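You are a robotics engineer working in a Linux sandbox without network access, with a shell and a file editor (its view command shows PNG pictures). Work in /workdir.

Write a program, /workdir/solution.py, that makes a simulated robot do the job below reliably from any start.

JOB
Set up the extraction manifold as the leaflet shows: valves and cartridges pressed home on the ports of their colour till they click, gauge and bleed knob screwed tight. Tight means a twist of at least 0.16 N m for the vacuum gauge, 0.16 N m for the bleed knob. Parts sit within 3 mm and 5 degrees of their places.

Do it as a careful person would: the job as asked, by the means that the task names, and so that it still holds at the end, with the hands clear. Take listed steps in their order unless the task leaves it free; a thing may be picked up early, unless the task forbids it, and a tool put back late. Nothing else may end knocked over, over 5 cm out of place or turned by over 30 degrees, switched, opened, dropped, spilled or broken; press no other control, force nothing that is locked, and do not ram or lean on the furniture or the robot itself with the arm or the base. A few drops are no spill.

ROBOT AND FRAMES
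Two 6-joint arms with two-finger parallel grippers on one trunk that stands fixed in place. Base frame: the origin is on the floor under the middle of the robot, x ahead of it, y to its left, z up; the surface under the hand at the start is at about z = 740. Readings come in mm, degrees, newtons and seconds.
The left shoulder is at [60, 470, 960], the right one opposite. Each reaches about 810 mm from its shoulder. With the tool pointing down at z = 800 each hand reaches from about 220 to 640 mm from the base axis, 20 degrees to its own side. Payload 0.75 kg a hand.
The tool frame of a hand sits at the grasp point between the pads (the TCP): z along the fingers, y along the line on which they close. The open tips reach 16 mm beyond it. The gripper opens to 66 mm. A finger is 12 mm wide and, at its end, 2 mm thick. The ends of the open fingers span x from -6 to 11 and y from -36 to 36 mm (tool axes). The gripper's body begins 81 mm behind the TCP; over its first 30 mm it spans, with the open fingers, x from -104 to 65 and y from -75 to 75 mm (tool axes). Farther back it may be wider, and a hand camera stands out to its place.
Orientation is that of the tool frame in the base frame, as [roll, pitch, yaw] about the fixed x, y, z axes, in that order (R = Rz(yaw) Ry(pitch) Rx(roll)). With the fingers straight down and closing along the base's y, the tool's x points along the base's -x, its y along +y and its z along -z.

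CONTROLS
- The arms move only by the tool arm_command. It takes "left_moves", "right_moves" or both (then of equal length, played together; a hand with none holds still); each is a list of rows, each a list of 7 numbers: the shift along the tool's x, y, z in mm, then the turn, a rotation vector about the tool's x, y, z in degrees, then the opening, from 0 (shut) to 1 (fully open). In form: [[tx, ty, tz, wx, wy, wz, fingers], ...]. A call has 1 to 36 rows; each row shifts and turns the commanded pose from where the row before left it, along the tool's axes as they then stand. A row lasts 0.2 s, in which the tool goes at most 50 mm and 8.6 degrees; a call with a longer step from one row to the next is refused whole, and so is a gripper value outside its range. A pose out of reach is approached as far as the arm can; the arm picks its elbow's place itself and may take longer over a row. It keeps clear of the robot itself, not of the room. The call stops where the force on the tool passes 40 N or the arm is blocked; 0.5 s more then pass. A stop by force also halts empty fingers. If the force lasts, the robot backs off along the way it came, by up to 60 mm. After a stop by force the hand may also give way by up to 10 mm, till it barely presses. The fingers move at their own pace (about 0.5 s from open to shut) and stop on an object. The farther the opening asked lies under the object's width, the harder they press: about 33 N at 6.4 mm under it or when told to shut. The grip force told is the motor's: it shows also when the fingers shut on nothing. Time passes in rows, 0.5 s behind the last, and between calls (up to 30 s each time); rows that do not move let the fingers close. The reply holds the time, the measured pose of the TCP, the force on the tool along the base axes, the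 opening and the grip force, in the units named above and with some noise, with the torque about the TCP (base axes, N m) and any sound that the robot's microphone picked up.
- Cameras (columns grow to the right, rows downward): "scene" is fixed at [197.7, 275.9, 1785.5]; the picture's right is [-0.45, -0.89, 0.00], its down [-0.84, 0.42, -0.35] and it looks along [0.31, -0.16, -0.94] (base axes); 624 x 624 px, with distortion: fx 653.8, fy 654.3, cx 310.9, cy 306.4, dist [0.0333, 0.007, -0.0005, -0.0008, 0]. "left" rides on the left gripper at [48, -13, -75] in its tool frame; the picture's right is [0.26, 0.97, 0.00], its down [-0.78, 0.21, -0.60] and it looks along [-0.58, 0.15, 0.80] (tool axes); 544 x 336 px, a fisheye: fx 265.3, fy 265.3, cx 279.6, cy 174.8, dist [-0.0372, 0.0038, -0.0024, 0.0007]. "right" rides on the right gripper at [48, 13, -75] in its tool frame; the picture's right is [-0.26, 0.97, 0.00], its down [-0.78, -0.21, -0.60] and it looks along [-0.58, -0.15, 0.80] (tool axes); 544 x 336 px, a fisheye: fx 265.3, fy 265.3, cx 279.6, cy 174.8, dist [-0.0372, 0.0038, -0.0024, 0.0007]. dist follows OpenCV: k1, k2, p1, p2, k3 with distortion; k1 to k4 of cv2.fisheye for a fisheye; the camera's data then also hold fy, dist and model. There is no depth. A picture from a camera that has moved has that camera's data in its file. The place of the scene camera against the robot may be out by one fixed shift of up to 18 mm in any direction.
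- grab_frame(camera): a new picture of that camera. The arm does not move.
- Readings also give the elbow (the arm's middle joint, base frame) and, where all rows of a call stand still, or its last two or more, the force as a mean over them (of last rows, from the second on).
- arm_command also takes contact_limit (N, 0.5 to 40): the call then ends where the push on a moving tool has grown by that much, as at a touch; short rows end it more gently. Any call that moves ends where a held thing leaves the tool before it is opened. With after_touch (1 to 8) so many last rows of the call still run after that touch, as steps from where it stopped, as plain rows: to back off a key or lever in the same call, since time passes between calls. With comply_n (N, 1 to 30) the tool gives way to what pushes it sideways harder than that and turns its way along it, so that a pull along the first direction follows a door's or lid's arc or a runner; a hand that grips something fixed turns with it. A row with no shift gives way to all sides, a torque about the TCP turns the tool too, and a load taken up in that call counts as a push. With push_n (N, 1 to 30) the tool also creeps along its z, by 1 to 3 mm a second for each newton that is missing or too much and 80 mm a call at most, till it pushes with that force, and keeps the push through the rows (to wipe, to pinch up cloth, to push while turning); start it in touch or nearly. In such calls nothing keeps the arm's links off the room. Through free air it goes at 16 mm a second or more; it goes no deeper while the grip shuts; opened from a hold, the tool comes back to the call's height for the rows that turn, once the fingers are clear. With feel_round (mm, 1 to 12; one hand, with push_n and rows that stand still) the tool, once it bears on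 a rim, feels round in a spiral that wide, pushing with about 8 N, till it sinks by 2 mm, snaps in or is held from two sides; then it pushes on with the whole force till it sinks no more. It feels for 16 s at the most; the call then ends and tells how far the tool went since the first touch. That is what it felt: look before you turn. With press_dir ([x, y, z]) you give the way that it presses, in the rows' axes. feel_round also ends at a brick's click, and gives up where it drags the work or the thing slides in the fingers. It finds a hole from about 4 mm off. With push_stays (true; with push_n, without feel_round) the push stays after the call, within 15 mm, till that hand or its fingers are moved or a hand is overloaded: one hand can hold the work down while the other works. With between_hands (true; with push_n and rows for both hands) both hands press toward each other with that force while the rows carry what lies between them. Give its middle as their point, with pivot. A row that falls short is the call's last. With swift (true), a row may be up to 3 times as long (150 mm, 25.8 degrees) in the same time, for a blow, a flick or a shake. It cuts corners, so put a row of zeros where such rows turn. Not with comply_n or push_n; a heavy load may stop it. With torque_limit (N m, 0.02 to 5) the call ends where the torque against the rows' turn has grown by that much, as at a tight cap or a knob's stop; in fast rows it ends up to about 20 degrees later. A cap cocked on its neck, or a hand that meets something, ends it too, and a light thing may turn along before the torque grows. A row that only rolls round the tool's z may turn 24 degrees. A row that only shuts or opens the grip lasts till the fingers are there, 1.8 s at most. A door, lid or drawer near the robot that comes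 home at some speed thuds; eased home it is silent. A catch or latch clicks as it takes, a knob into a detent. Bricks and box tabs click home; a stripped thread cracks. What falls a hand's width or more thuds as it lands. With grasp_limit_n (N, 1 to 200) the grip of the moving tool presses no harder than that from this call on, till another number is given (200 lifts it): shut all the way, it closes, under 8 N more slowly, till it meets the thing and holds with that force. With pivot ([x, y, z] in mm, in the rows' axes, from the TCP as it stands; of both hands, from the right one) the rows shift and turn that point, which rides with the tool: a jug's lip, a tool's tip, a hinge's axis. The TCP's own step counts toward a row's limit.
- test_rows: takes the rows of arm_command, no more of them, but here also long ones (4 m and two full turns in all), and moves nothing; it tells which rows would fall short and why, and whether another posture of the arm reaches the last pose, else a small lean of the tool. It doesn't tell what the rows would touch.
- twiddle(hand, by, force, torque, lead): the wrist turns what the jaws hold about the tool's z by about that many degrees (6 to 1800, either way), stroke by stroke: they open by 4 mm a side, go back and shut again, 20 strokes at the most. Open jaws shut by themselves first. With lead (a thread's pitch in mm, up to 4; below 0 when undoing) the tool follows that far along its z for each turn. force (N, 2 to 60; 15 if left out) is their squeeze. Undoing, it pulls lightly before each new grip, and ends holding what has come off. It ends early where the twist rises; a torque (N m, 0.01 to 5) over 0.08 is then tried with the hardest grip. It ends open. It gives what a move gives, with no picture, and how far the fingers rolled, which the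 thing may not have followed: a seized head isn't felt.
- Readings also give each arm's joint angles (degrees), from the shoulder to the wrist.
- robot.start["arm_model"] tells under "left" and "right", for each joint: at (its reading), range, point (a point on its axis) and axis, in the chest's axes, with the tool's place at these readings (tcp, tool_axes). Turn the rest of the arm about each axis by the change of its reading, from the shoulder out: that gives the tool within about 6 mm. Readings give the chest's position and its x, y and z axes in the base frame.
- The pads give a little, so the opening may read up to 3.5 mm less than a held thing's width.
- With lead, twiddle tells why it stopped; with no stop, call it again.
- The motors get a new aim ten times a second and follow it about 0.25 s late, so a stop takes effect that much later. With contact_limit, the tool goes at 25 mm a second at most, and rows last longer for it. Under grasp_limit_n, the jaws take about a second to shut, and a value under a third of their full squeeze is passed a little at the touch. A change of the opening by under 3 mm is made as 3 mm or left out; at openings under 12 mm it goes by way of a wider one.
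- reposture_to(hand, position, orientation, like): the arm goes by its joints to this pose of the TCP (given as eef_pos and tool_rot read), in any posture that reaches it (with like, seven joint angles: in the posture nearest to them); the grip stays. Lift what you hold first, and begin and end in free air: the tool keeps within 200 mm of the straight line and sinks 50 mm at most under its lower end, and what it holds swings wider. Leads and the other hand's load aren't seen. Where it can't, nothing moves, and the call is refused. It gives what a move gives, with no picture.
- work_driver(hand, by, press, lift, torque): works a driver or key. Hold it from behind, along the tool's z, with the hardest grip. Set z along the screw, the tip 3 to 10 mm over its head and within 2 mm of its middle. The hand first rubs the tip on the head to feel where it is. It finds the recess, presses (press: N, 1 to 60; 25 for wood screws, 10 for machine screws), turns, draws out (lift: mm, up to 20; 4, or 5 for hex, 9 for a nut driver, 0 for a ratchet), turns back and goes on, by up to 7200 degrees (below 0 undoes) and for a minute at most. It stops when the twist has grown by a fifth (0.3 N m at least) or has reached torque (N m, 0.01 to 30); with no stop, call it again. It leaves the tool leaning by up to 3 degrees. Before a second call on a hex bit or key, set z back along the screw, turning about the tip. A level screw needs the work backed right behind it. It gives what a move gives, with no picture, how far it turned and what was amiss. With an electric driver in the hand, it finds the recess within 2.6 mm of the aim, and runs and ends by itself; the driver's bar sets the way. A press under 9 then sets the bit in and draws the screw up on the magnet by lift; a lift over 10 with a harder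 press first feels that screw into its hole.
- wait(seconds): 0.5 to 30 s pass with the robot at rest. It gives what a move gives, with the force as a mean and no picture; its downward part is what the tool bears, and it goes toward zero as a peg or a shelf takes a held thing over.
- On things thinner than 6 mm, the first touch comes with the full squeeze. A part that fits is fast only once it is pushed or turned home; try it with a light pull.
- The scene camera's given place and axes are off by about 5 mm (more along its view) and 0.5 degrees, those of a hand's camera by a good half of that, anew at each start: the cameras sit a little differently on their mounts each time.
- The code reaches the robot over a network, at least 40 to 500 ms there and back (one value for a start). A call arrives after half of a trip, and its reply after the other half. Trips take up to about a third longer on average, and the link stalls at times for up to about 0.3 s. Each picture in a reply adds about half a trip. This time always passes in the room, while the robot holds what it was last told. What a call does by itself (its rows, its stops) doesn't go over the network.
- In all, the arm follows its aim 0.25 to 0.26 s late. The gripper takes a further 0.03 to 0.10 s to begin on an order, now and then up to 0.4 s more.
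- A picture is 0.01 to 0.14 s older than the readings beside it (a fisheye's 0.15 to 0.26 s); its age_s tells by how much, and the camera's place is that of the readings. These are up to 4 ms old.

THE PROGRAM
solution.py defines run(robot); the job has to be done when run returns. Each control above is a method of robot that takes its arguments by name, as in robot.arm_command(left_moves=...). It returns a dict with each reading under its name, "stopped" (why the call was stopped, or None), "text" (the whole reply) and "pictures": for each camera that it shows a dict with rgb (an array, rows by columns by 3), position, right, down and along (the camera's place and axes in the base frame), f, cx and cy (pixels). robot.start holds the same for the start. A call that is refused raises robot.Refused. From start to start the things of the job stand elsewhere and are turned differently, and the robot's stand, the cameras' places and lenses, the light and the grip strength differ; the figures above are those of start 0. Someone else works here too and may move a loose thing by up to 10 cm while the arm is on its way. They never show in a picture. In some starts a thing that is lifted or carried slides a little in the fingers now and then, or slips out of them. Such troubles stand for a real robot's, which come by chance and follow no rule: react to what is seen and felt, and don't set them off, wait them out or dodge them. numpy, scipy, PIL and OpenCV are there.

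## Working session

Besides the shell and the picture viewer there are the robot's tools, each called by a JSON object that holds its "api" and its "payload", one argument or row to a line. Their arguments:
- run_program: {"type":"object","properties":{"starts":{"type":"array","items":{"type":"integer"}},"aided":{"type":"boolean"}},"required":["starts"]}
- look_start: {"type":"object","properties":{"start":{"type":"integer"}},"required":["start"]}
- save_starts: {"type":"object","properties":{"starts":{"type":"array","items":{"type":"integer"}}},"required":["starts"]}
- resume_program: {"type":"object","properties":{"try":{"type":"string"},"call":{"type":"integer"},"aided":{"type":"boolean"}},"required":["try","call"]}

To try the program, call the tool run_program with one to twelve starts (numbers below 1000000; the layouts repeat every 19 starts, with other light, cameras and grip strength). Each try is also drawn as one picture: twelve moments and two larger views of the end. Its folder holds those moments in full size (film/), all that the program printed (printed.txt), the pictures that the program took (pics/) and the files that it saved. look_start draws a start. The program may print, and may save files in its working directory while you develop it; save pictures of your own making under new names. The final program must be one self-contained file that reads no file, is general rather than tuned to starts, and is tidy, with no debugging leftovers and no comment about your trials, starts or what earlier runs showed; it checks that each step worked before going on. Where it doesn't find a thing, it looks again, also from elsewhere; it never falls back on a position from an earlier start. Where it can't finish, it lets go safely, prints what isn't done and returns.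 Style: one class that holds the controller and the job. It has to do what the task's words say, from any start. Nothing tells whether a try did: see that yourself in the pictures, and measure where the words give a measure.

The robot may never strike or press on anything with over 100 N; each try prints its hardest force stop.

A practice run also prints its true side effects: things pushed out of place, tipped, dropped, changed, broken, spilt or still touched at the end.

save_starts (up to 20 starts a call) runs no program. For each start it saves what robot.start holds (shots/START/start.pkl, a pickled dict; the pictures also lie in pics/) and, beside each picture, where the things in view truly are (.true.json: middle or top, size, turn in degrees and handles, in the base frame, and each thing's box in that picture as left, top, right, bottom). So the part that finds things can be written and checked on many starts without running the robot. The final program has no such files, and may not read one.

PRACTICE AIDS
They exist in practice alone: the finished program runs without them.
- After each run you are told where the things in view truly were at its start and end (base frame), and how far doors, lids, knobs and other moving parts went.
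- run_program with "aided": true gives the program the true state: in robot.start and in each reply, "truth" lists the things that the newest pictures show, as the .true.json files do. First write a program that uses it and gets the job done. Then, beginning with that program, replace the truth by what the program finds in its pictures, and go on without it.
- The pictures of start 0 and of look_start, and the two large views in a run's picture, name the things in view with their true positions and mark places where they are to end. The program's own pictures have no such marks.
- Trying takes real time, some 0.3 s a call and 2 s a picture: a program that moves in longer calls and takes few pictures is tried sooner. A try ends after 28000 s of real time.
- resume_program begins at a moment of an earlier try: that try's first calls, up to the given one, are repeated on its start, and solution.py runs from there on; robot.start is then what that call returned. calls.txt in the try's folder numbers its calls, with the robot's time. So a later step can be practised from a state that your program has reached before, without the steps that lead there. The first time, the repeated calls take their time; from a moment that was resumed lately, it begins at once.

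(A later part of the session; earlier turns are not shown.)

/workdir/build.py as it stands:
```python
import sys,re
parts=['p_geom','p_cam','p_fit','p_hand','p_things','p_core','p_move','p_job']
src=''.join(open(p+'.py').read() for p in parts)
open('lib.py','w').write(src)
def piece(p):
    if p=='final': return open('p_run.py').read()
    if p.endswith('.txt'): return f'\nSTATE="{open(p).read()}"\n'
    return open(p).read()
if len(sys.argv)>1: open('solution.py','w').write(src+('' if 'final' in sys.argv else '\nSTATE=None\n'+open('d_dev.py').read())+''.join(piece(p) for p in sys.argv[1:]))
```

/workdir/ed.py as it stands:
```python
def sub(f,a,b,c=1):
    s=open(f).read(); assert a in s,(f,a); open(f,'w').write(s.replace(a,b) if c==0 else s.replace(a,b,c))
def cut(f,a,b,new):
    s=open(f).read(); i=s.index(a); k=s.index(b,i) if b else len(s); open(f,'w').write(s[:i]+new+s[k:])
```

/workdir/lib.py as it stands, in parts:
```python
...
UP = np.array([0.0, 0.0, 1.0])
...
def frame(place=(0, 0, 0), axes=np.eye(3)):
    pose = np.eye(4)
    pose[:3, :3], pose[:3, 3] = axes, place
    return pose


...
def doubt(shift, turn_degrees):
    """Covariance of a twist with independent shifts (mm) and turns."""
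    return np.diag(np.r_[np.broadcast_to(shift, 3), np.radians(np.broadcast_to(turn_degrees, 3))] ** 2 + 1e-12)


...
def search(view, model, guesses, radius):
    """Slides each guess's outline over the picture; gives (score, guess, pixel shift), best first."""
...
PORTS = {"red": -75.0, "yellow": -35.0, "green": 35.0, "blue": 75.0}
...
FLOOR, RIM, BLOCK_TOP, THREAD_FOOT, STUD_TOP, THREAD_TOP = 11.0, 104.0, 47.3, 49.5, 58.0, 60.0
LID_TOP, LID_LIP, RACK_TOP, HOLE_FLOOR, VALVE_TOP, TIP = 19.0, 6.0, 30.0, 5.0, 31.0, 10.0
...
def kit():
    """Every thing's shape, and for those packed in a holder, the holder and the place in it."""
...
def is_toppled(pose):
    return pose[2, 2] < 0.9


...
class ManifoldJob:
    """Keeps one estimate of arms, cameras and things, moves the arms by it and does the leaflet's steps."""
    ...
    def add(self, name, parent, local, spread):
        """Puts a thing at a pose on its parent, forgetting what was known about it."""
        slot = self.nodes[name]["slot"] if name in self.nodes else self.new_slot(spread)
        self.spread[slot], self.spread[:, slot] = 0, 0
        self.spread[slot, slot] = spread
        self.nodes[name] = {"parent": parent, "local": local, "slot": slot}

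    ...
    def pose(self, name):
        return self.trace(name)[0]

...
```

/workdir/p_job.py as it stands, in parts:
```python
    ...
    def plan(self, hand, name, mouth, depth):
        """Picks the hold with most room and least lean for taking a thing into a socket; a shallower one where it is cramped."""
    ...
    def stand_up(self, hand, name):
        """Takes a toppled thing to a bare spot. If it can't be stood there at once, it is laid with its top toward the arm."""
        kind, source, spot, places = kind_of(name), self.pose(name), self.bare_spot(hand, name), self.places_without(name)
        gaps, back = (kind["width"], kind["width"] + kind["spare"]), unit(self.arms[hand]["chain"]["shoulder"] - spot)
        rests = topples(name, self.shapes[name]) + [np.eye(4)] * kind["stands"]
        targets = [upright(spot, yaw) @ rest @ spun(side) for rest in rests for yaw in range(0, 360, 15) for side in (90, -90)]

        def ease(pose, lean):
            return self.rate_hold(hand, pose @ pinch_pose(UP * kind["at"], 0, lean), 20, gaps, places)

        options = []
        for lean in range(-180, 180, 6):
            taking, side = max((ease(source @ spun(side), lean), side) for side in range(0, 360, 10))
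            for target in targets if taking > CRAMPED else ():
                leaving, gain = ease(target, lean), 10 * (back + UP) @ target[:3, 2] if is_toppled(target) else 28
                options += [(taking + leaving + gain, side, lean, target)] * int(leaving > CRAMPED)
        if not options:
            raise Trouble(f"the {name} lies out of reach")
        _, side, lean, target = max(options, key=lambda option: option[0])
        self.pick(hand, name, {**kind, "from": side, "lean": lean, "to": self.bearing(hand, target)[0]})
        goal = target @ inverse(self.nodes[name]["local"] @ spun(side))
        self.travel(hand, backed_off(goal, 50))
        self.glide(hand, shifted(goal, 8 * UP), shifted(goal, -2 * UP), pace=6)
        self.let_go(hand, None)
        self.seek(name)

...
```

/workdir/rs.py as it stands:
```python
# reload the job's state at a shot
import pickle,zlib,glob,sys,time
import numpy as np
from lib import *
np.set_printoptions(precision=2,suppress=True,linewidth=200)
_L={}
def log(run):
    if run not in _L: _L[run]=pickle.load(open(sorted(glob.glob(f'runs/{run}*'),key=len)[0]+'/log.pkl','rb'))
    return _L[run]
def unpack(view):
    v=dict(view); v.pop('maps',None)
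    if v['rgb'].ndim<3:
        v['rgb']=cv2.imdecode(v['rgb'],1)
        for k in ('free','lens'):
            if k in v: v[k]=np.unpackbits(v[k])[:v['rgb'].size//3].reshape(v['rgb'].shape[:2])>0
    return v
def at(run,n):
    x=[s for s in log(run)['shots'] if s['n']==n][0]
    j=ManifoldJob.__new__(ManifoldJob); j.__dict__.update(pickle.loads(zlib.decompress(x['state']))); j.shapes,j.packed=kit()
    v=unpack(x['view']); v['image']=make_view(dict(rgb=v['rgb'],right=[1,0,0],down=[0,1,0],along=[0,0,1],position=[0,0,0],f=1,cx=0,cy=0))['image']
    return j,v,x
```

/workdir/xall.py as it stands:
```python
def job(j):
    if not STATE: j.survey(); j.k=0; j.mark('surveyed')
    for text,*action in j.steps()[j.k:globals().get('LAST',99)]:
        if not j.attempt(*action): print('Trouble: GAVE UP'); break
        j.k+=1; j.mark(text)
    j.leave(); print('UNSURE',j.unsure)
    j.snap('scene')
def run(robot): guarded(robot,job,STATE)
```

```bash
cd /workdir && python3 - <<'E'
from ed import *
sub('p_job.py','if is_toppled(target) else 28','if is_toppled(target) else 40')
E
python3 build.py xall.py
cat > t91.py <<'E'
# lid + rack plans on all layouts, in the state in which they are picked
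from t57 import *
def f(s):
    j,out=job(s)
    for name,base,mouth,depth in (('rack','tank',(0,0,RIM),RIM-FLOOR),):
        try: h=j.plan('left',name,j.pose(base)@frame(mouth),depth); out.append(f"{name} at {h['at']} lean {h['lean']} ease {h['ease']:.1f} sc {h['score']:.1f}")
        except Trouble as t: out.append(str(t))
    j.add('rack','tank',frame(FLOOR*UP),doubt(1,1))
    for k,x in enumerate(sorted(PORTS.values(),reverse=True)):
        n=f'vial {k+1}'; seat=np.array([x,0,HOLE_FLOOR]); depth=RACK_TOP-1.5-HOLE_FLOOR
        try: h=j.plan('left',n,j.pose('rack')@frame(seat+depth*UP),depth); out.append(f"v{k+1} {h['ease']:.0f}/{h['score']:.0f}")
        except Trouble as t: out.append(str(t))
        j.add(n,'rack',frame(seat),doubt(1,1))
    try: h=j.plan('left','lid',j.pose('tank')@frame(RIM*UP),LID_LIP); out.append(f"lid {np.linalg.norm((j.pose('lid')[:3,3]-j.arms['left']['chain']['shoulder'])):.0f} at {h['at']} lean {h['lean']} ease {h['ease']:.1f} sc {h['score']:.1f}")
    except Trouble as t: out.append(str(t))
    return s,out
if __name__=='__main__':
    with Pool(2) as p:
        for s,o in p.imap(f,range(19)): print(s,' | '.join(o),flush=True)
E
time python3 t91.py
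```

```text
0 rack at 73 lean 20 ease 6.4 sc 10.2 | v1 7/2 | v2 7/6 | v3 7/11 | v4 7/7 | lid 709 at 31 lean 36 ease 6.8 sc 10.2
1 rack at 73 lean 20 ease 6.9 sc 10.5 | v1 7/2 | v2 7/6 | v3 7/11 | v4 7/7 | lid 691 at 31 lean 32 ease 6.7 sc 10.4
2 rack at 73 lean 28 ease 6.2 sc 9.5 | v1 6/1 | v2 7/5 | v3 7/11 | v4 7/7 | lid 745 at 31 lean 60 ease -1.6 sc -0.2multiprocessing.pool.RemoteTraceback: 
"""
Traceback (most recent call last):
  File "/workdir/t91.py", line 6, in f
    try: h=j.plan('left',name,j.pose(base)@frame(mouth),depth); out.append(f"{name} at {h['at']} lean {h['lean']} ease {h['ease']:.1f} sc {h['score']:.1f}")
           ~~~~~~^^^^^^^^^^^^^^^^^^^^^^^^^^^^^^^^^^^^^^^^^^^^^
  File "/workdir/lib.py", line 1231, in plan
    kind, source, target = kind_of(name), self.pose(name), shifted(mouth, -depth * UP)
                                          ~~~~~~~~~^^^^^^
  File "/workdir/lib.py", line 781, in pose
    return self.trace(name)[0]
           ~~~~~~~~~~^^^^^^
  File "/workdir/lib.py", line 767, in trace
    node = self.nodes[name]
           ~~~~~~~~~~^^^^^^
KeyError: 'rack'
"""

The above exception was the direct cause of the following exception:

Traceback (most recent call last):
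  File "/workdir/t91.py", line 19, in <module>
    for s,o in p.imap(f,range(19)): print(s,' | '.join(o),flush=True)
               ~~~~~~^^^^^^^^^^^^^
KeyError: 'rack'

real	1m13.702s
user	2m25.570s
sys	0m0.514s
```

```bash
cd /workdir && cat > t91.py <<'E'
# lid + rack plans on all layouts, in the state in which they are picked (from surveyed states of runs)
from rs import *
import re,base64,os
from multiprocessing import Pool
def state(L):
    for d in sorted(glob.glob('runs/0[34]*_start*'),reverse=True):
        if int(d.split('start')[1])%19!=L or not os.path.exists(d+'/printed.txt'): continue
        m=re.search(r'MARK surveyed call (\d+)',open(d+'/printed.txt').read())
        if m and os.path.exists(f'{d}/state_{m[1]}.txt'):
            j=ManifoldJob.__new__(ManifoldJob); j.__dict__.update(pickle.loads(zlib.decompress(base64.b64decode(open(f'{d}/state_{m[1]}.txt').read())))); j.shapes,j.packed=kit(); j.barred={}
            return j,d
    return None,None
def f(s):
    j,d=state(s); out=[str(d)]
    if not j: return s,out
    for name,base,mouth,depth in (('rack','tank',(0,0,RIM),RIM-FLOOR),):
        try: h=j.plan('left',name,j.pose(base)@frame(mouth),depth); out.append(f"{name} at {h['at']} lean {h['lean']} ease {h['ease']:.1f} sc {h['score']:.1f}")
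        except Trouble as t: out.append(str(t))
    j.add('rack','tank',frame(FLOOR*UP),doubt(1,1))
    for k,x in enumerate(sorted(PORTS.values(),reverse=True)):
        n=f'vial {k+1}'; seat=np.array([x,0,HOLE_FLOOR]); depth=RACK_TOP-1.5-HOLE_FLOOR
        try: h=j.plan('left',n,j.pose('rack')@frame(seat+depth*UP),depth); out.append(f"v{k+1} {h['ease']:.0f}/{h['score']:.0f}")
        except Trouble as t: out.append(str(t))
        j.add(n,'rack',frame(seat),doubt(1,1))
    try: h=j.plan('left','lid',j.pose('tank')@frame(RIM*UP),LID_LIP); out.append(f"lid {np.linalg.norm((j.pose('lid')[:3,3]-j.arms['left']['chain']['shoulder'])):.0f} at {h['at']} lean {h['lean']} ease {h['ease']:.1f} sc {h['score']:.1f}")
    except Trouble as t: out.append(str(t))
    return s,out
if __name__=='__main__':
    with Pool(2) as p:
        for s,o in p.imap(f,range(19)): print(s,' | '.join(o),flush=True)
E
time python3 t91.py
```

```text
0 runs/043_start114 | rack at 73 lean 20 ease 6.5 sc 9.8 | v1 6/1 | v2 7/6 | v3 7/11 | v4 7/7 | lid 716 at 31 lean 40 ease 7.0 sc 10.0
1 runs/043_start115 | rack at 73 lean 20 ease 6.9 sc 10.4 | v1 7/2 | v2 7/6 | v3 7/11 | v4 7/7 | lid 693 at 31 lean 32 ease 6.7 sc 10.3
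2 runs/043_start116 | rack at 73 lean 16 ease 7.0 sc 10.2 | v1 6/2 | v2 7/6 | v3 7/11 | v4 7/7 | lid 737 at 31 lean 56 ease 3.0 sc 4.7
3 runs/043_start117 | rack at 73 lean 20 ease 7.0 sc 9.8 | v1 6/0 | v2 7/4 | v3 7/11 | v4 7/7 | lid 756 at 31 lean 48 ease 3.7 sc 6.1
4 runs/041_start4 | rack at 73 lean 24 ease 6.4 sc 10.3 | v1 7/2 | v2 7/6 | v3 7/11 | v4 7/7 | lid 690 at 31 lean 32 ease 6.9 sc 10.5
5 runs/042_start100 | rack at 73 lean 20 ease 6.6 sc 9.9 | v1 6/1 | v2 7/6 | v3 7/11 | v4 7/7 | lid 742 at 31 lean 44 ease 5.4 sc 8.1
6 runs/035_start6 | rack at 73 lean 24 ease 6.4 sc 10.8 | v1 7/4 | v2 7/6 | v3 7/11 | v4 7/7 | lid 683 at 31 lean 28 ease 6.9 sc 10.9
7 runs/042_start102 | rack at 73 lean 24 ease 6.4 sc 9.8 | v1 6/0 | v2 7/5 | v3 7/11 | v4 7/7 | lid 688 at 31 lean 32 ease 6.6 sc 10.1
8 runs/042_start103 | rack at 73 lean 20 ease 6.9 sc 10.0 | v1 6/1 | v2 7/5 | v3 7/11 | v4 7/7 | lid 737 at 31 lean 44 ease 5.8 sc 8.4
9 runs/042_start104 | rack at 73 lean 20 ease 6.9 sc 10.6 | v1 7/2 | v2 7/6 | v3 6/10 | v4 4/5 | lid 717 at 31 lean 44 ease 6.6 sc 9.3
10 runs/042_start105 | rack at 73 lean 20 ease 7.0 sc 10.0 | v1 6/1 | v2 7/5 | v3 7/11 | v4 7/7 | lid 702 at 31 lean 36 ease 6.9 sc 10.2
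11 runs/042_start106 | rack at 73 lean 24 ease 6.3 sc 10.4 | v1 7/2 | v2 7/6 | v3 7/11 | v4 7/7 | lid 742 at 31 lean 44 ease 5.4 sc 8.1
12 runs/038_start31 | rack at 73 lean 20 ease 6.7 sc 9.3 | v1 6/-0 | v2 7/4 | v3 7/10 | v4 7/7 | lid 695 at 31 lean 36 ease 6.6 sc 9.9
13 runs/040_start13 | rack at 73 lean 20 ease 6.7 sc 10.0 | v1 6/1 | v2 7/6 | v3 7/11 | v4 7/7 | lid 700 at 31 lean 36 ease 6.9 sc 10.2
14 runs/042_start14 | rack at 73 lean 20 ease 6.6 sc 10.5 | v1 7/4 | v2 7/6 | v3 7/11 | v4 7/7 | lid 727 at 31 lean 44 ease 6.2 sc 8.9
15 runs/043_start110 | rack at 73 lean 20 ease 6.9 sc 9.4 | v1 7/-0 | v2 7/4 | v3 7/10 | v4 7/7 | lid 730 at 31 lean 56 ease 5.8 sc 7.5
16 runs/043_start111 | rack at 73 lean 20 ease 6.8 sc 10.3 | v1 7/1 | v2 7/6 | v3 7/11 | v4 7/7 | lid 702 at 31 lean 36 ease 6.8 sc 10.2
17 runs/043_start112 | rack at 73 lean 24 ease 6.5 sc 9.8 | v1 6/1 | v2 7/5 | v3 7/11 | v4 7/7 | lid 723 at 31 lean 48 ease 6.6 sc 8.9
18 runs/043_start113 | rack at 73 lean 20 ease 6.3 sc 9.6 | v1 7/2 | v2 7/6 | v3 7/11 | v4 7/7 | lid 761 at 31 lean 56 ease 3.4 sc 5.1
real	1m56.976s
user	3m44.953s
sys	0m0.107s
```

{"api": "run_program", "payload": {
  "starts": [190,191,192,193,194,196,199,200,202,203,205,208],
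  "aided": true
}}

```text
start 190: the program ran to its end; ended at 394 s after 210 calls; force stops 0; side effects: none; picture: runs/044_start190/film.png
truly, at the start (base frame, mm): vial rack middle [391.0, 325.0, 781.0], turned -103.0 degrees; amber vial middle [555.0, 358.0, 782.0], turned -115.0 degrees; amber vial middle [536.0, 317.0, 782.0], turned -115.0 degrees; amber vial middle [517.0, 275.0, 782.0], turned -115.0 degrees; amber vial middle [497.0, 233.0, 782.0], turned -115.0 degrees; manifold lid middle [739.0, 365.0, 760.0], turned -97.0 degrees; flow valve middle [463.0, -269.0, 764.0], turned -110.0 degrees; flow valve middle [495.0, -183.0, 764.0], turned -110.0 degrees; flow valve middle [447.0, -312.0, 764.0], turned -110.0 degrees; flow valve middle [479.0, -226.0, 764.0], turned -110.0 degrees; extraction cartridge middle [526.0, -243.0, 786.0], turned -110.0 degrees; extraction cartridge middle [494.0, -329.0, 787.0], turned -110.0 degrees; extraction cartridge middle [542.0, -200.0, 786.0], turned -110.0 degrees; extraction cartridge middle [510.0, -286.0, 787.0], turned -110.0 degrees; vacuum gauge middle [613.0, -227.0, 757.0], turned -79.0 degrees; bleed knob middle [661.0, -311.0, 750.0], turned -106.0 degrees
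truly, at the end (base frame, mm): vial rack middle [535.0, 69.0, 792.0], turned -91.0 degrees; amber vial middle [534.0, -7.0, 792.0], turned -161.0 degrees; amber vial middle [534.0, 33.0, 792.0], turned -146.0 degrees; amber vial middle [536.0, 104.0, 792.0], turned -120.0 degrees; amber vial middle [536.0, 144.0, 792.0], turned -170.0 degrees; manifold lid middle [739.0, 365.0, 760.0], turned -97.0 degrees; flow valve middle [463.0, -269.0, 764.0], turned -110.0 degrees; flow valve middle [495.0, -183.0, 764.0], turned -110.0 degrees; flow valve middle [447.0, -312.0, 764.0], turned -110.0 degrees; flow valve middle [479.0, -226.0, 764.0], turned -110.0 degrees; extraction cartridge middle [526.0, -243.0, 786.0], turned -110.0 degrees; extraction cartridge middle [494.0, -329.0, 787.0], turned -110.0 degrees; extraction cartridge middle [542.0, -200.0, 786.0], turned -110.0 degrees; extraction cartridge middle [510.0, -286.0, 787.0], turned -110.0 degrees; vacuum gauge middle [613.0, -227.0, 757.0], turned -79.0 degrees; bleed knob middle [661.0, -311.0, 750.0], turned -106.0 degrees

start 191: the program ran to its end; ended at 1952 s after 916 calls; force stops 0; side effects: none; picture: runs/044_start191/film.png
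truly, at the start (base frame, mm): vial rack middle [465.0, 325.0, 781.0], turned -85.0 degrees; amber vial middle [579.0, 420.0, 782.0], turned -78.0 degrees; amber vial middle [589.0, 375.0, 782.0], turned -78.0 degrees; amber vial middle [599.0, 330.0, 782.0], turned -78.0 degrees; amber vial middle [609.0, 285.0, 782.0], turned -78.0 degrees; manifold lid middle [705.0, 329.0, 760.0], turned -88.0 degrees; flow valve middle [428.0, -243.0, 764.0], turned -103.0 degrees; flow valve middle [449.0, -153.0, 764.0], turned -103.0 degrees; flow valve middle [418.0, -288.0, 764.0], turned -103.0 degrees; flow valve middle [438.0, -198.0, 764.0], turned -103.0 degrees; extraction cartridge middle [487.0, -209.0, 786.0], turned -103.0 degrees; extraction cartridge middle [466.0, -299.0, 786.0], turned -103.0 degrees; extraction cartridge middle [497.0, -164.0, 786.0], turned -103.0 degrees; extraction cartridge middle [477.0, -254.0, 786.0], turned -103.0 degrees; vacuum gauge middle [642.0, -139.0, 757.0], turned -61.0 degrees; bleed knob middle [658.0, -334.0, 750.0], turned -119.0 degrees
truly, at the end (base frame, mm): vial rack middle [536.0, 68.0, 792.0], turned -90.0 degrees; manifold lid middle [536.0, 69.0, 858.0], turned -90.0 degrees; flow valve middle [536.0, 144.0, 863.0], turned -98.0 degrees; flow valve middle [536.0, 104.0, 863.0], turned -37.0 degrees; flow valve middle [537.0, 34.0, 862.0], turned -58.0 degrees; flow valve middle [537.0, -6.0, 862.0], turned -63.0 degrees; extraction cartridge middle [536.0, 144.0, 907.0], turned -59.0 degrees; extraction cartridge middle [536.0, 104.0, 907.0], turned -59.0 degrees; extraction cartridge middle [537.0, 34.0, 907.0], turned -68.0 degrees; extraction cartridge middle [537.0, -6.0, 906.0], turned -58.0 degrees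; vacuum gauge middle [568.0, -74.0, 807.0], turned -40.0 degrees; bleed knob middle [502.0, -74.0, 800.0], turned -96.0 degrees

start 192: the program ran to its end; ended at 1032 s after 360 calls; force stops 0; side effects: none; picture: runs/044_start192/film.png
truly, at the start (base frame, mm): vial rack middle [387.0, 349.0, 781.0], turned -70.0 degrees; amber vial middle [500.0, 450.0, 782.0], turned -73.0 degrees; amber vial middle [513.0, 406.0, 782.0], turned -73.0 degrees; amber vial middle [527.0, 362.0, 782.0], turned -73.0 degrees; amber vial middle [540.0, 318.0, 782.0], turned -73.0 degrees; manifold lid middle [757.0, 340.0, 760.0], turned -67.0 degrees; flow valve middle [413.0, -241.0, 764.0], turned -75.0 degrees; flow valve middle [390.0, -153.0, 764.0], turned -75.0 degrees; flow valve middle [425.0, -286.0, 764.0], turned -75.0 degrees; flow valve middle [402.0, -197.0, 764.0], turned -75.0 degrees; extraction cartridge middle [450.0, -184.0, 786.0], turned -75.0 degrees; extraction cartridge middle [473.0, -273.0, 786.0], turned -75.0 degrees; extraction cartridge middle [438.0, -140.0, 786.0], turned -75.0 degrees; extraction cartridge middle [462.0, -229.0, 786.0], turned -75.0 degrees; vacuum gauge middle [575.0, -218.0, 757.0], turned -96.0 degrees; bleed knob middle [655.0, -328.0, 750.0], turned -54.0 degrees
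truly, at the end (base frame, mm): vial rack middle [537.0, 71.0, 792.0], turned -90.0 degrees; amber vial middle [537.0, -4.0, 792.0], turned -123.0 degrees; amber vial middle [538.0, 36.0, 792.0], turned -178.0 degrees; amber vial middle [537.0, 106.0, 792.0], turned -98.0 degrees; amber vial middle [538.0, 146.0, 792.0], turned -143.0 degrees; manifold lid middle [757.0, 340.0, 760.0], turned -67.0 degrees; flow valve middle [413.0, -241.0, 764.0], turned -75.0 degrees; flow valve middle [390.0, -153.0, 764.0], turned -75.0 degrees; flow valve middle [425.0, -286.0, 764.0], turned -75.0 degrees; flow valve middle [402.0, -197.0, 764.0], turned -75.0 degrees; extraction cartridge middle [450.0, -184.0, 786.0], turned -75.0 degrees; extraction cartridge middle [473.0, -273.0, 786.0], turned -75.0 degrees; extraction cartridge middle [438.0, -140.0, 786.0], turned -75.0 degrees; extraction cartridge middle [462.0, -229.0, 786.0], turned -75.0 degrees; vacuum gauge middle [567.0, -74.0, 807.0], turned -121.0 degrees; bleed knob middle [501.0, -74.0, 800.0], turned -50.0 degrees

start 193: the program ran to its end; ended at 2068 s after 973 calls; force stops 2, the hardest at 40 N; side effects: none; picture: runs/044_start193/film.png
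truly, at the start (base frame, mm): vial rack middle [410.0, 281.0, 781.0], turned -86.0 degrees; amber vial middle [528.0, 375.0, 782.0], turned -83.0 degrees; amber vial middle [534.0, 330.0, 782.0], turned -83.0 degrees; amber vial middle [539.0, 284.0, 782.0], turned -83.0 degrees; amber vial middle [545.0, 238.0, 782.0], turned -83.0 degrees; manifold lid middle [766.0, 358.0, 760.0], turned -106.0 degrees; flow valve middle [434.0, -304.0, 765.0], turned -64.0 degrees; flow valve middle [394.0, -221.0, 764.0], turned -64.0 degrees; flow valve middle [453.0, -345.0, 765.0], turned -64.0 degrees; flow valve middle [414.0, -262.0, 764.0], turned -64.0 degrees; extraction cartridge middle [459.0, -241.0, 786.0], turned -64.0 degrees; extraction cartridge middle [499.0, -324.0, 787.0], turned -64.0 degrees; extraction cartridge middle [439.0, -199.0, 786.0], turned -64.0 degrees; extraction cartridge middle [479.0, -282.0, 786.0], turned -64.0 degrees; vacuum gauge middle [604.0, -184.0, 757.0], turned -118.0 degrees; bleed knob middle [586.0, -291.0, 750.0], turned -71.0 degrees
truly, at the end (base frame, mm): vial rack middle [535.0, 70.0, 792.0], turned -91.0 degrees; manifold lid middle [534.0, 71.0, 858.0], turned -91.0 degrees; flow valve middle [536.0, 146.0, 862.0], turned 5.0 degrees; flow valve middle [535.0, 106.0, 863.0], turned -17.0 degrees; flow valve middle [534.0, 36.0, 863.0], turned -61.0 degrees; flow valve middle [532.0, -4.0, 863.0], turned -15.0 degrees; extraction cartridge middle [536.0, 146.0, 907.0], turned 65.0 degrees; extraction cartridge middle [535.0, 106.0, 907.0], turned -69.0 degrees; extraction cartridge middle [534.0, 36.0, 907.0], turned -30.0 degrees; extraction cartridge middle [530.0, -5.0, 907.0], turned -15.0 degrees; vacuum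 gauge middle [562.0, -74.0, 807.0], turned -118.0 degrees; bleed knob middle [496.0, -73.0, 800.0], turned -26.0 degrees

start 194: the program ran to its end; ended at 1286 s after 532 calls; force stops 0; side effects: none; picture: runs/044_start194/film.png
truly, at the start (base frame, mm): vial rack middle [415.0, 297.0, 781.0], turned -126.0 degrees; amber vial middle [572.0, 456.0, 782.0], turned -90.0 degrees; amber vial middle [572.0, 410.0, 782.0], turned -90.0 degrees; amber vial middle [571.0, 364.0, 782.0], turned -90.0 degrees; amber vial middle [571.0, 318.0, 782.0], turned -90.0 degrees; manifold lid middle [708.0, 345.0, 760.0], turned -95.0 degrees; flow valve middle [448.0, -264.0, 764.0], turned -115.0 degrees; flow valve middle [487.0, -181.0, 764.0], turned -115.0 degrees; flow valve middle [429.0, -306.0, 764.0], turned -115.0 degrees; flow valve middle [467.0, -223.0, 764.0], turned -115.0 degrees; extraction cartridge middle [513.0, -244.0, 786.0], turned -115.0 degrees; extraction cartridge middle [474.0, -327.0, 787.0], turned -115.0 degrees; extraction cartridge middle [532.0, -202.0, 786.0], turned -115.0 degrees; extraction cartridge middle [493.0, -285.0, 787.0], turned -115.0 degrees; vacuum gauge middle [664.0, -215.0, 757.0], turned -114.0 degrees; bleed knob middle [626.0, -304.0, 750.0], turned -65.0 degrees
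truly, at the end (base frame, mm): vial rack middle [536.0, 69.0, 792.0], turned -90.0 degrees; amber vial middle [536.0, -6.0, 792.0], turned -145.0 degrees; manifold lid middle [535.0, 67.0, 858.0], turned -89.0 degrees; flow valve middle [447.0, -265.0, 765.0], turned -115.0 degrees; flow valve middle [512.0, -18.0, 865.0], turned 153.0 degrees; flow valve middle [428.0, -307.0, 765.0], turned -115.0 degrees; flow valve middle [467.0, -224.0, 765.0], turned -115.0 degrees; extraction cartridge middle [512.0, -244.0, 787.0], turned -115.0 degrees; extraction cartridge middle [474.0, -328.0, 787.0], turned -115.0 degrees; extraction cartridge middle [531.0, -203.0, 787.0], turned -115.0 degrees; extraction cartridge middle [493.0, -286.0, 787.0], turned -115.0 degrees; vacuum gauge middle [570.0, -75.0, 807.0], turned -98.0 degrees; bleed knob middle [504.0, -76.0, 800.0], turned -34.0 degrees

start 196: the program ran to its end; ended at 2216 s after 905 calls; force stops 0; side effects: none; picture: runs/044_start196/film.png
truly, at the start (base frame, mm): vial rack middle [453.0, 358.0, 781.0], turned -55.0 degrees; amber vial middle [592.0, 389.0, 782.0], turned -89.0 degrees; amber vial middle [592.0, 343.0, 782.0], turned -89.0 degrees; amber vial middle [593.0, 297.0, 782.0], turned -89.0 degrees; amber vial middle [593.0, 251.0, 782.0], turned -89.0 degrees; manifold lid middle [706.0, 375.0, 760.0], turned -102.0 degrees; flow valve middle [499.0, -269.0, 764.0], turned -94.0 degrees; flow valve middle [507.0, -178.0, 764.0], turned -94.0 degrees; flow valve middle [496.0, -315.0, 764.0], turned -94.0 degrees; flow valve middle [503.0, -223.0, 764.0], turned -94.0 degrees; extraction cartridge middle [553.0, -227.0, 786.0], turned -94.0 degrees;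 extraction cartridge middle [546.0, -319.0, 786.0], turned -94.0 degrees; extraction cartridge middle [557.0, -181.0, 786.0], turned -94.0 degrees; extraction cartridge middle [549.0, -273.0, 786.0], turned -94.0 degrees; vacuum gauge middle [629.0, -179.0, 757.0], turned -66.0 degrees; bleed knob middle [642.0, -269.0, 750.0], turned -66.0 degrees
truly, at the end (base frame, mm): vial rack middle [535.0, 68.0, 792.0], turned -91.0 degrees; manifold lid middle [535.0, 69.0, 858.0], turned -91.0 degrees; flow valve middle [536.0, 144.0, 863.0], turned -20.0 degrees; flow valve middle [535.0, 104.0, 863.0], turned -100.0 degrees; flow valve middle [534.0, 34.0, 862.0], turned -45.0 degrees; flow valve middle [534.0, -6.0, 862.0], turned -48.0 degrees; extraction cartridge middle [535.0, 144.0, 907.0], turned -56.0 degrees; extraction cartridge middle [535.0, 104.0, 907.0], turned -70.0 degrees; extraction cartridge middle [534.0, 34.0, 906.0], turned -55.0 degrees; extraction cartridge middle [534.0, -6.0, 907.0], turned -44.0 degrees; vacuum gauge middle [564.0, -75.0, 807.0], turned -120.0 degrees; bleed knob middle [498.0, -74.0, 800.0], turned -71.0 degrees

start 199: the program ran to its end; ended at 1900 s after 926 calls; force stops 1, the hardest at 40 N; side effects: none; picture: runs/044_start199/film.png
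truly, at the start (base frame, mm): vial rack middle [459.0, 331.0, 781.0], turned -81.0 degrees; amber vial middle [622.0, 314.0, 782.0], turned -89.0 degrees; amber vial middle [622.0, 268.0, 782.0], turned -89.0 degrees; amber vial middle [623.0, 222.0, 782.0], turned -89.0 degrees; amber vial middle [624.0, 176.0, 782.0], turned -89.0 degrees; manifold lid middle [738.0, 356.0, 760.0], turned -81.0 degrees; flow valve middle [391.0, -257.0, 764.0], turned -76.0 degrees; flow valve middle [368.0, -168.0, 764.0], turned -76.0 degrees; flow valve middle [402.0, -302.0, 764.0], turned -76.0 degrees; flow valve middle [380.0, -213.0, 764.0], turned -76.0 degrees; extraction cartridge middle [428.0, -200.0, 786.0], turned -76.0 degrees; extraction cartridge middle [451.0, -289.0, 786.0], turned -76.0 degrees; extraction cartridge middle [417.0, -156.0, 786.0], turned -76.0 degrees; extraction cartridge middle [439.0, -245.0, 786.0], turned -76.0 degrees; vacuum gauge middle [645.0, -214.0, 757.0], turned -123.0 degrees; bleed knob middle [543.0, -252.0, 750.0], turned -110.0 degrees
truly, at the end (base frame, mm): vial rack middle [537.0, 69.0, 792.0], turned -89.0 degrees; manifold lid middle [536.0, 71.0, 858.0], turned -90.0 degrees; flow valve middle [535.0, 146.0, 862.0], turned -66.0 degrees; flow valve middle [536.0, 106.0, 863.0], turned -62.0 degrees; flow valve middle [536.0, 36.0, 862.0], turned -85.0 degrees; flow valve middle [536.0, -4.0, 862.0], turned -101.0 degrees; extraction cartridge middle [535.0, 146.0, 907.0], turned -31.0 degrees; extraction cartridge middle [536.0, 106.0, 907.0], turned -96.0 degrees; extraction cartridge middle [536.0, 36.0, 907.0], turned -44.0 degrees; extraction cartridge middle [536.0, -4.0, 906.0], turned -91.0 degrees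; vacuum gauge middle [569.0, -74.0, 807.0], turned -101.0 degrees; bleed knob middle [503.0, -74.0, 800.0], turned -136.0 degrees

start 200: the program ran to its end; ended at 2062 s after 891 calls; force stops 0; side effects: none; picture: runs/044_start200/film.png
truly, at the start (base frame, mm): vial rack middle [414.0, 263.0, 781.0], turned -89.0 degrees; amber vial middle [578.0, 453.0, 782.0], turned -77.0 degrees; amber vial middle [588.0, 409.0, 782.0], turned -77.0 degrees; amber vial middle [599.0, 364.0, 782.0], turned -77.0 degrees; amber vial middle [609.0, 319.0, 782.0], turned -77.0 degrees; manifold lid middle [721.0, 366.0, 760.0], turned -96.0 degrees; flow valve middle [408.0, -257.0, 764.0], turned -122.0 degrees; flow valve middle [457.0, -180.0, 764.0], turned -122.0 degrees; flow valve middle [383.0, -296.0, 764.0], turned -122.0 degrees; flow valve middle [432.0, -219.0, 764.0], turned -122.0 degrees; extraction cartridge middle [475.0, -245.0, 786.0], turned -122.0 degrees; extraction cartridge middle [425.0, -323.0, 787.0], turned -122.0 degrees; extraction cartridge middle [499.0, -207.0, 786.0], turned -122.0 degrees; extraction cartridge middle [450.0, -284.0, 787.0], turned -122.0 degrees; vacuum gauge middle [592.0, -191.0, 757.0], turned -115.0 degrees; bleed knob middle [729.0, -299.0, 750.0], turned -113.0 degrees
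truly, at the end (base frame, mm): vial rack middle [539.0, 71.0, 792.0], turned -90.0 degrees; manifold lid middle [539.0, 73.0, 858.0], turned -90.0 degrees; flow valve middle [538.0, 148.0, 862.0], turned -30.0 degrees; flow valve middle [539.0, 108.0, 862.0], turned -70.0 degrees; flow valve middle [539.0, 38.0, 862.0], turned -78.0 degrees; flow valve middle [539.0, -2.0, 862.0], turned -82.0 degrees; extraction cartridge middle [538.0, 148.0, 907.0], turned -17.0 degrees; extraction cartridge middle [539.0, 108.0, 907.0], turned -54.0 degrees; extraction cartridge middle [539.0, 38.0, 906.0], turned -82.0 degrees; extraction cartridge middle [540.0, -2.0, 906.0], turned -131.0 degrees; vacuum gauge middle [571.0, -72.0, 807.0], turned -109.0 degrees; bleed knob middle [505.0, -72.0, 800.0], turned -165.0 degrees; wiper motor middle [515.0, -585.0, 792.0], turned -90.0 degrees

start 202: the program ran to its end; ended at 1959 s after 924 calls; force stops 0; side effects: none; picture: runs/044_start202/film.png
truly, at the start (base frame, mm): vial rack middle [391.0, 277.0, 781.0], turned -92.0 degrees; amber vial middle [502.0, 415.0, 782.0], turned -80.0 degrees; amber vial middle [510.0, 370.0, 782.0], turned -80.0 degrees; amber vial middle [518.0, 324.0, 782.0], turned -80.0 degrees; amber vial middle [527.0, 279.0, 782.0], turned -80.0 degrees; manifold lid middle [704.0, 368.0, 760.0], turned -79.0 degrees; flow valve middle [360.0, -230.0, 764.0], turned -93.0 degrees; flow valve middle [365.0, -138.0, 764.0], turned -93.0 degrees; flow valve middle [357.0, -276.0, 764.0], turned -93.0 degrees; flow valve middle [362.0, -184.0, 764.0], turned -93.0 degrees; extraction cartridge middle [412.0, -186.0, 786.0], turned -93.0 degrees; extraction cartridge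 middle [407.0, -278.0, 786.0], turned -93.0 degrees; extraction cartridge middle [415.0, -141.0, 786.0], turned -93.0 degrees; extraction cartridge middle [409.0, -232.0, 786.0], turned -93.0 degrees; vacuum gauge middle [584.0, -165.0, 757.0], turned -100.0 degrees; bleed knob middle [685.0, -216.0, 750.0], turned -121.0 degrees
truly, at the end (base frame, mm): vial rack middle [537.0, 70.0, 792.0], turned -90.0 degrees; manifold lid middle [535.0, 71.0, 858.0], turned -90.0 degrees; flow valve middle [535.0, 146.0, 862.0], turned -24.0 degrees; flow valve middle [535.0, 106.0, 862.0], turned -72.0 degrees; flow valve middle [535.0, 36.0, 862.0], turned -108.0 degrees; flow valve middle [535.0, -5.0, 863.0], turned -59.0 degrees; extraction cartridge middle [535.0, 146.0, 907.0], turned -53.0 degrees; extraction cartridge middle [535.0, 106.0, 907.0], turned -24.0 degrees; extraction cartridge middle [535.0, 36.0, 907.0], turned -62.0 degrees; extraction cartridge middle [535.0, -7.0, 907.0], turned -55.0 degrees; vacuum gauge middle [568.0, -74.0, 807.0], turned -84.0 degrees; bleed knob middle [502.0, -74.0, 800.0], turned -101.0 degrees

start 203: the program ran to its end; ended at 2013 s after 947 calls; force stops 0; side effects: none; picture: runs/044_start203/film.png
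truly, at the start (base frame, mm): vial rack middle [420.0, 325.0, 781.0], turned -91.0 degrees; amber vial middle [543.0, 418.0, 782.0], turned -106.0 degrees; amber vial middle [530.0, 374.0, 782.0], turned -106.0 degrees; amber vial middle [517.0, 330.0, 782.0], turned -106.0 degrees; amber vial middle [504.0, 286.0, 782.0], turned -106.0 degrees; manifold lid middle [718.0, 353.0, 760.0], turned -104.0 degrees; flow valve middle [478.0, -261.0, 764.0], turned -69.0 degrees; flow valve middle [445.0, -175.0, 764.0], turned -69.0 degrees; flow valve middle [495.0, -303.0, 764.0], turned -69.0 degrees; flow valve middle [462.0, -218.0, 764.0], turned -69.0 degrees; extraction cartridge middle [508.0, -200.0, 786.0], turned -69.0 degrees; extraction cartridge middle [541.0, -285.0, 786.0], turned -69.0 degrees; extraction cartridge middle [492.0, -157.0, 786.0], turned -69.0 degrees; extraction cartridge middle [525.0, -243.0, 786.0], turned -69.0 degrees; vacuum gauge middle [649.0, -231.0, 757.0], turned -69.0 degrees; bleed knob middle [617.0, -292.0, 750.0], turned -107.0 degrees
truly, at the end (base frame, mm): vial rack middle [536.0, 69.0, 792.0], turned -89.0 degrees; manifold lid middle [537.0, 69.0, 858.0], turned -89.0 degrees; flow valve middle [536.0, 144.0, 863.0], turned -74.0 degrees; flow valve middle [536.0, 104.0, 863.0], turned -14.0 degrees; flow valve middle [537.0, 34.0, 862.0], turned -18.0 degrees; flow valve middle [537.0, -6.0, 862.0], turned -30.0 degrees; extraction cartridge middle [536.0, 144.0, 907.0], turned -65.0 degrees; extraction cartridge middle [536.0, 104.0, 907.0], turned -49.0 degrees; extraction cartridge middle [537.0, 34.0, 907.0], turned -34.0 degrees; extraction cartridge middle [537.0, -7.0, 907.0], turned -79.0 degrees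; vacuum gauge middle [569.0, -74.0, 807.0], turned -79.0 degrees; bleed knob middle [503.0, -75.0, 800.0], turned -152.0 degrees

start 205: the program ran to its end; ended at 2253 s after 919 calls; force stops 0; side effects: none; picture: runs/044_start205/film.png
truly, at the start (base frame, mm): vial rack middle [408.0, 285.0, 781.0], turned -93.0 degrees; amber vial middle [607.0, 411.0, 782.0], turned -92.0 degrees; amber vial middle [606.0, 365.0, 782.0], turned -92.0 degrees; amber vial middle [605.0, 319.0, 782.0], turned -92.0 degrees; amber vial middle [603.0, 273.0, 782.0], turned -92.0 degrees; manifold lid middle [742.0, 355.0, 760.0], turned -69.0 degrees; flow valve middle [354.0, -171.0, 764.0], turned -109.0 degrees; flow valve middle [384.0, -84.0, 764.0], turned -109.0 degrees; flow valve middle [340.0, -215.0, 764.0], turned -109.0 degrees; flow valve middle [369.0, -128.0, 764.0], turned -109.0 degrees; extraction cartridge middle [416.0, -144.0, 786.0], turned -109.0 degrees; extraction cartridge middle [387.0, -231.0, 786.0], turned -109.0 degrees; extraction cartridge middle [431.0, -100.0, 786.0], turned -109.0 degrees; extraction cartridge middle [402.0, -187.0, 786.0], turned -109.0 degrees; vacuum gauge middle [581.0, -171.0, 757.0], turned -121.0 degrees; bleed knob middle [507.0, -266.0, 750.0], turned -74.0 degrees
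truly, at the end (base frame, mm): vial rack middle [534.0, 68.0, 792.0], turned -91.0 degrees; manifold lid middle [534.0, 69.0, 858.0], turned -91.0 degrees; flow valve middle [535.0, 144.0, 862.0], turned -66.0 degrees; flow valve middle [534.0, 104.0, 863.0], turned -37.0 degrees; flow valve middle [533.0, 34.0, 863.0], turned -133.0 degrees; flow valve middle [533.0, -6.0, 862.0], turned -77.0 degrees; extraction cartridge middle [534.0, 144.0, 907.0], turned -19.0 degrees; extraction cartridge middle [534.0, 104.0, 907.0], turned -138.0 degrees; extraction cartridge middle [533.0, 34.0, 907.0], turned -83.0 degrees; extraction cartridge middle [533.0, -6.0, 907.0], turned -75.0 degrees; vacuum gauge middle [564.0, -75.0, 807.0], turned -106.0 degrees; bleed knob middle [498.0, -74.0, 800.0], turned -69.0 degrees

start 208: the program ran to its end; ended at 759 s after 296 calls; force stops 0; side effects: none; picture: runs/044_start208/film.png
truly, at the start (base frame, mm): vial rack middle [371.0, 279.0, 781.0], turned -102.0 degrees; amber vial middle [561.0, 411.0, 782.0], turned -124.0 degrees; amber vial middle [535.0, 373.0, 782.0], turned -124.0 degrees; amber vial middle [510.0, 335.0, 782.0], turned -124.0 degrees; amber vial middle [484.0, 297.0, 782.0], turned -124.0 degrees; manifold lid middle [786.0, 339.0, 760.0], turned -90.0 degrees; flow valve middle [420.0, -269.0, 764.0], turned -78.0 degrees; flow valve middle [401.0, -179.0, 764.0], turned -78.0 degrees; flow valve middle [430.0, -314.0, 764.0], turned -78.0 degrees; flow valve middle [411.0, -224.0, 764.0], turned -78.0 degrees; extraction cartridge middle [460.0, -213.0, 786.0], turned -78.0 degrees; extraction cartridge middle [479.0, -303.0, 786.0], turned -78.0 degrees; extraction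 cartridge middle [450.0, -168.0, 786.0], turned -78.0 degrees; extraction cartridge middle [469.0, -258.0, 786.0], turned -78.0 degrees; vacuum gauge middle [554.0, -267.0, 757.0], turned -75.0 degrees; bleed knob middle [627.0, -283.0, 750.0], turned -93.0 degrees
truly, at the end (base frame, mm): vial rack middle [535.0, 69.0, 792.0], turned -90.0 degrees; amber vial middle [535.0, -7.0, 792.0], turned -174.0 degrees; amber vial middle [536.0, 33.0, 792.0], turned -169.0 degrees; amber vial middle [534.0, 103.0, 792.0], turned -144.0 degrees; amber vial middle [535.0, 143.0, 792.0], turned 170.0 degrees; manifold lid middle [786.0, 339.0, 760.0], turned -90.0 degrees; flow valve middle [420.0, -269.0, 764.0], turned -78.0 degrees; flow valve middle [401.0, -179.0, 764.0], turned -78.0 degrees; flow valve middle [430.0, -314.0, 764.0], turned -78.0 degrees; flow valve middle [411.0, -224.0, 764.0], turned -78.0 degrees; extraction cartridge middle [460.0, -213.0, 786.0], turned -78.0 degrees; extraction cartridge middle [479.0, -303.0, 786.0], turned -78.0 degrees; extraction cartridge middle [450.0, -168.0, 786.0], turned -78.0 degrees; extraction cartridge middle [469.0, -258.0, 786.0], turned -78.0 degrees; vacuum gauge middle [554.0, -267.0, 757.0], turned -75.0 degrees; bleed knob middle [501.0, -74.0, 800.0], turned -69.0 degrees
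```

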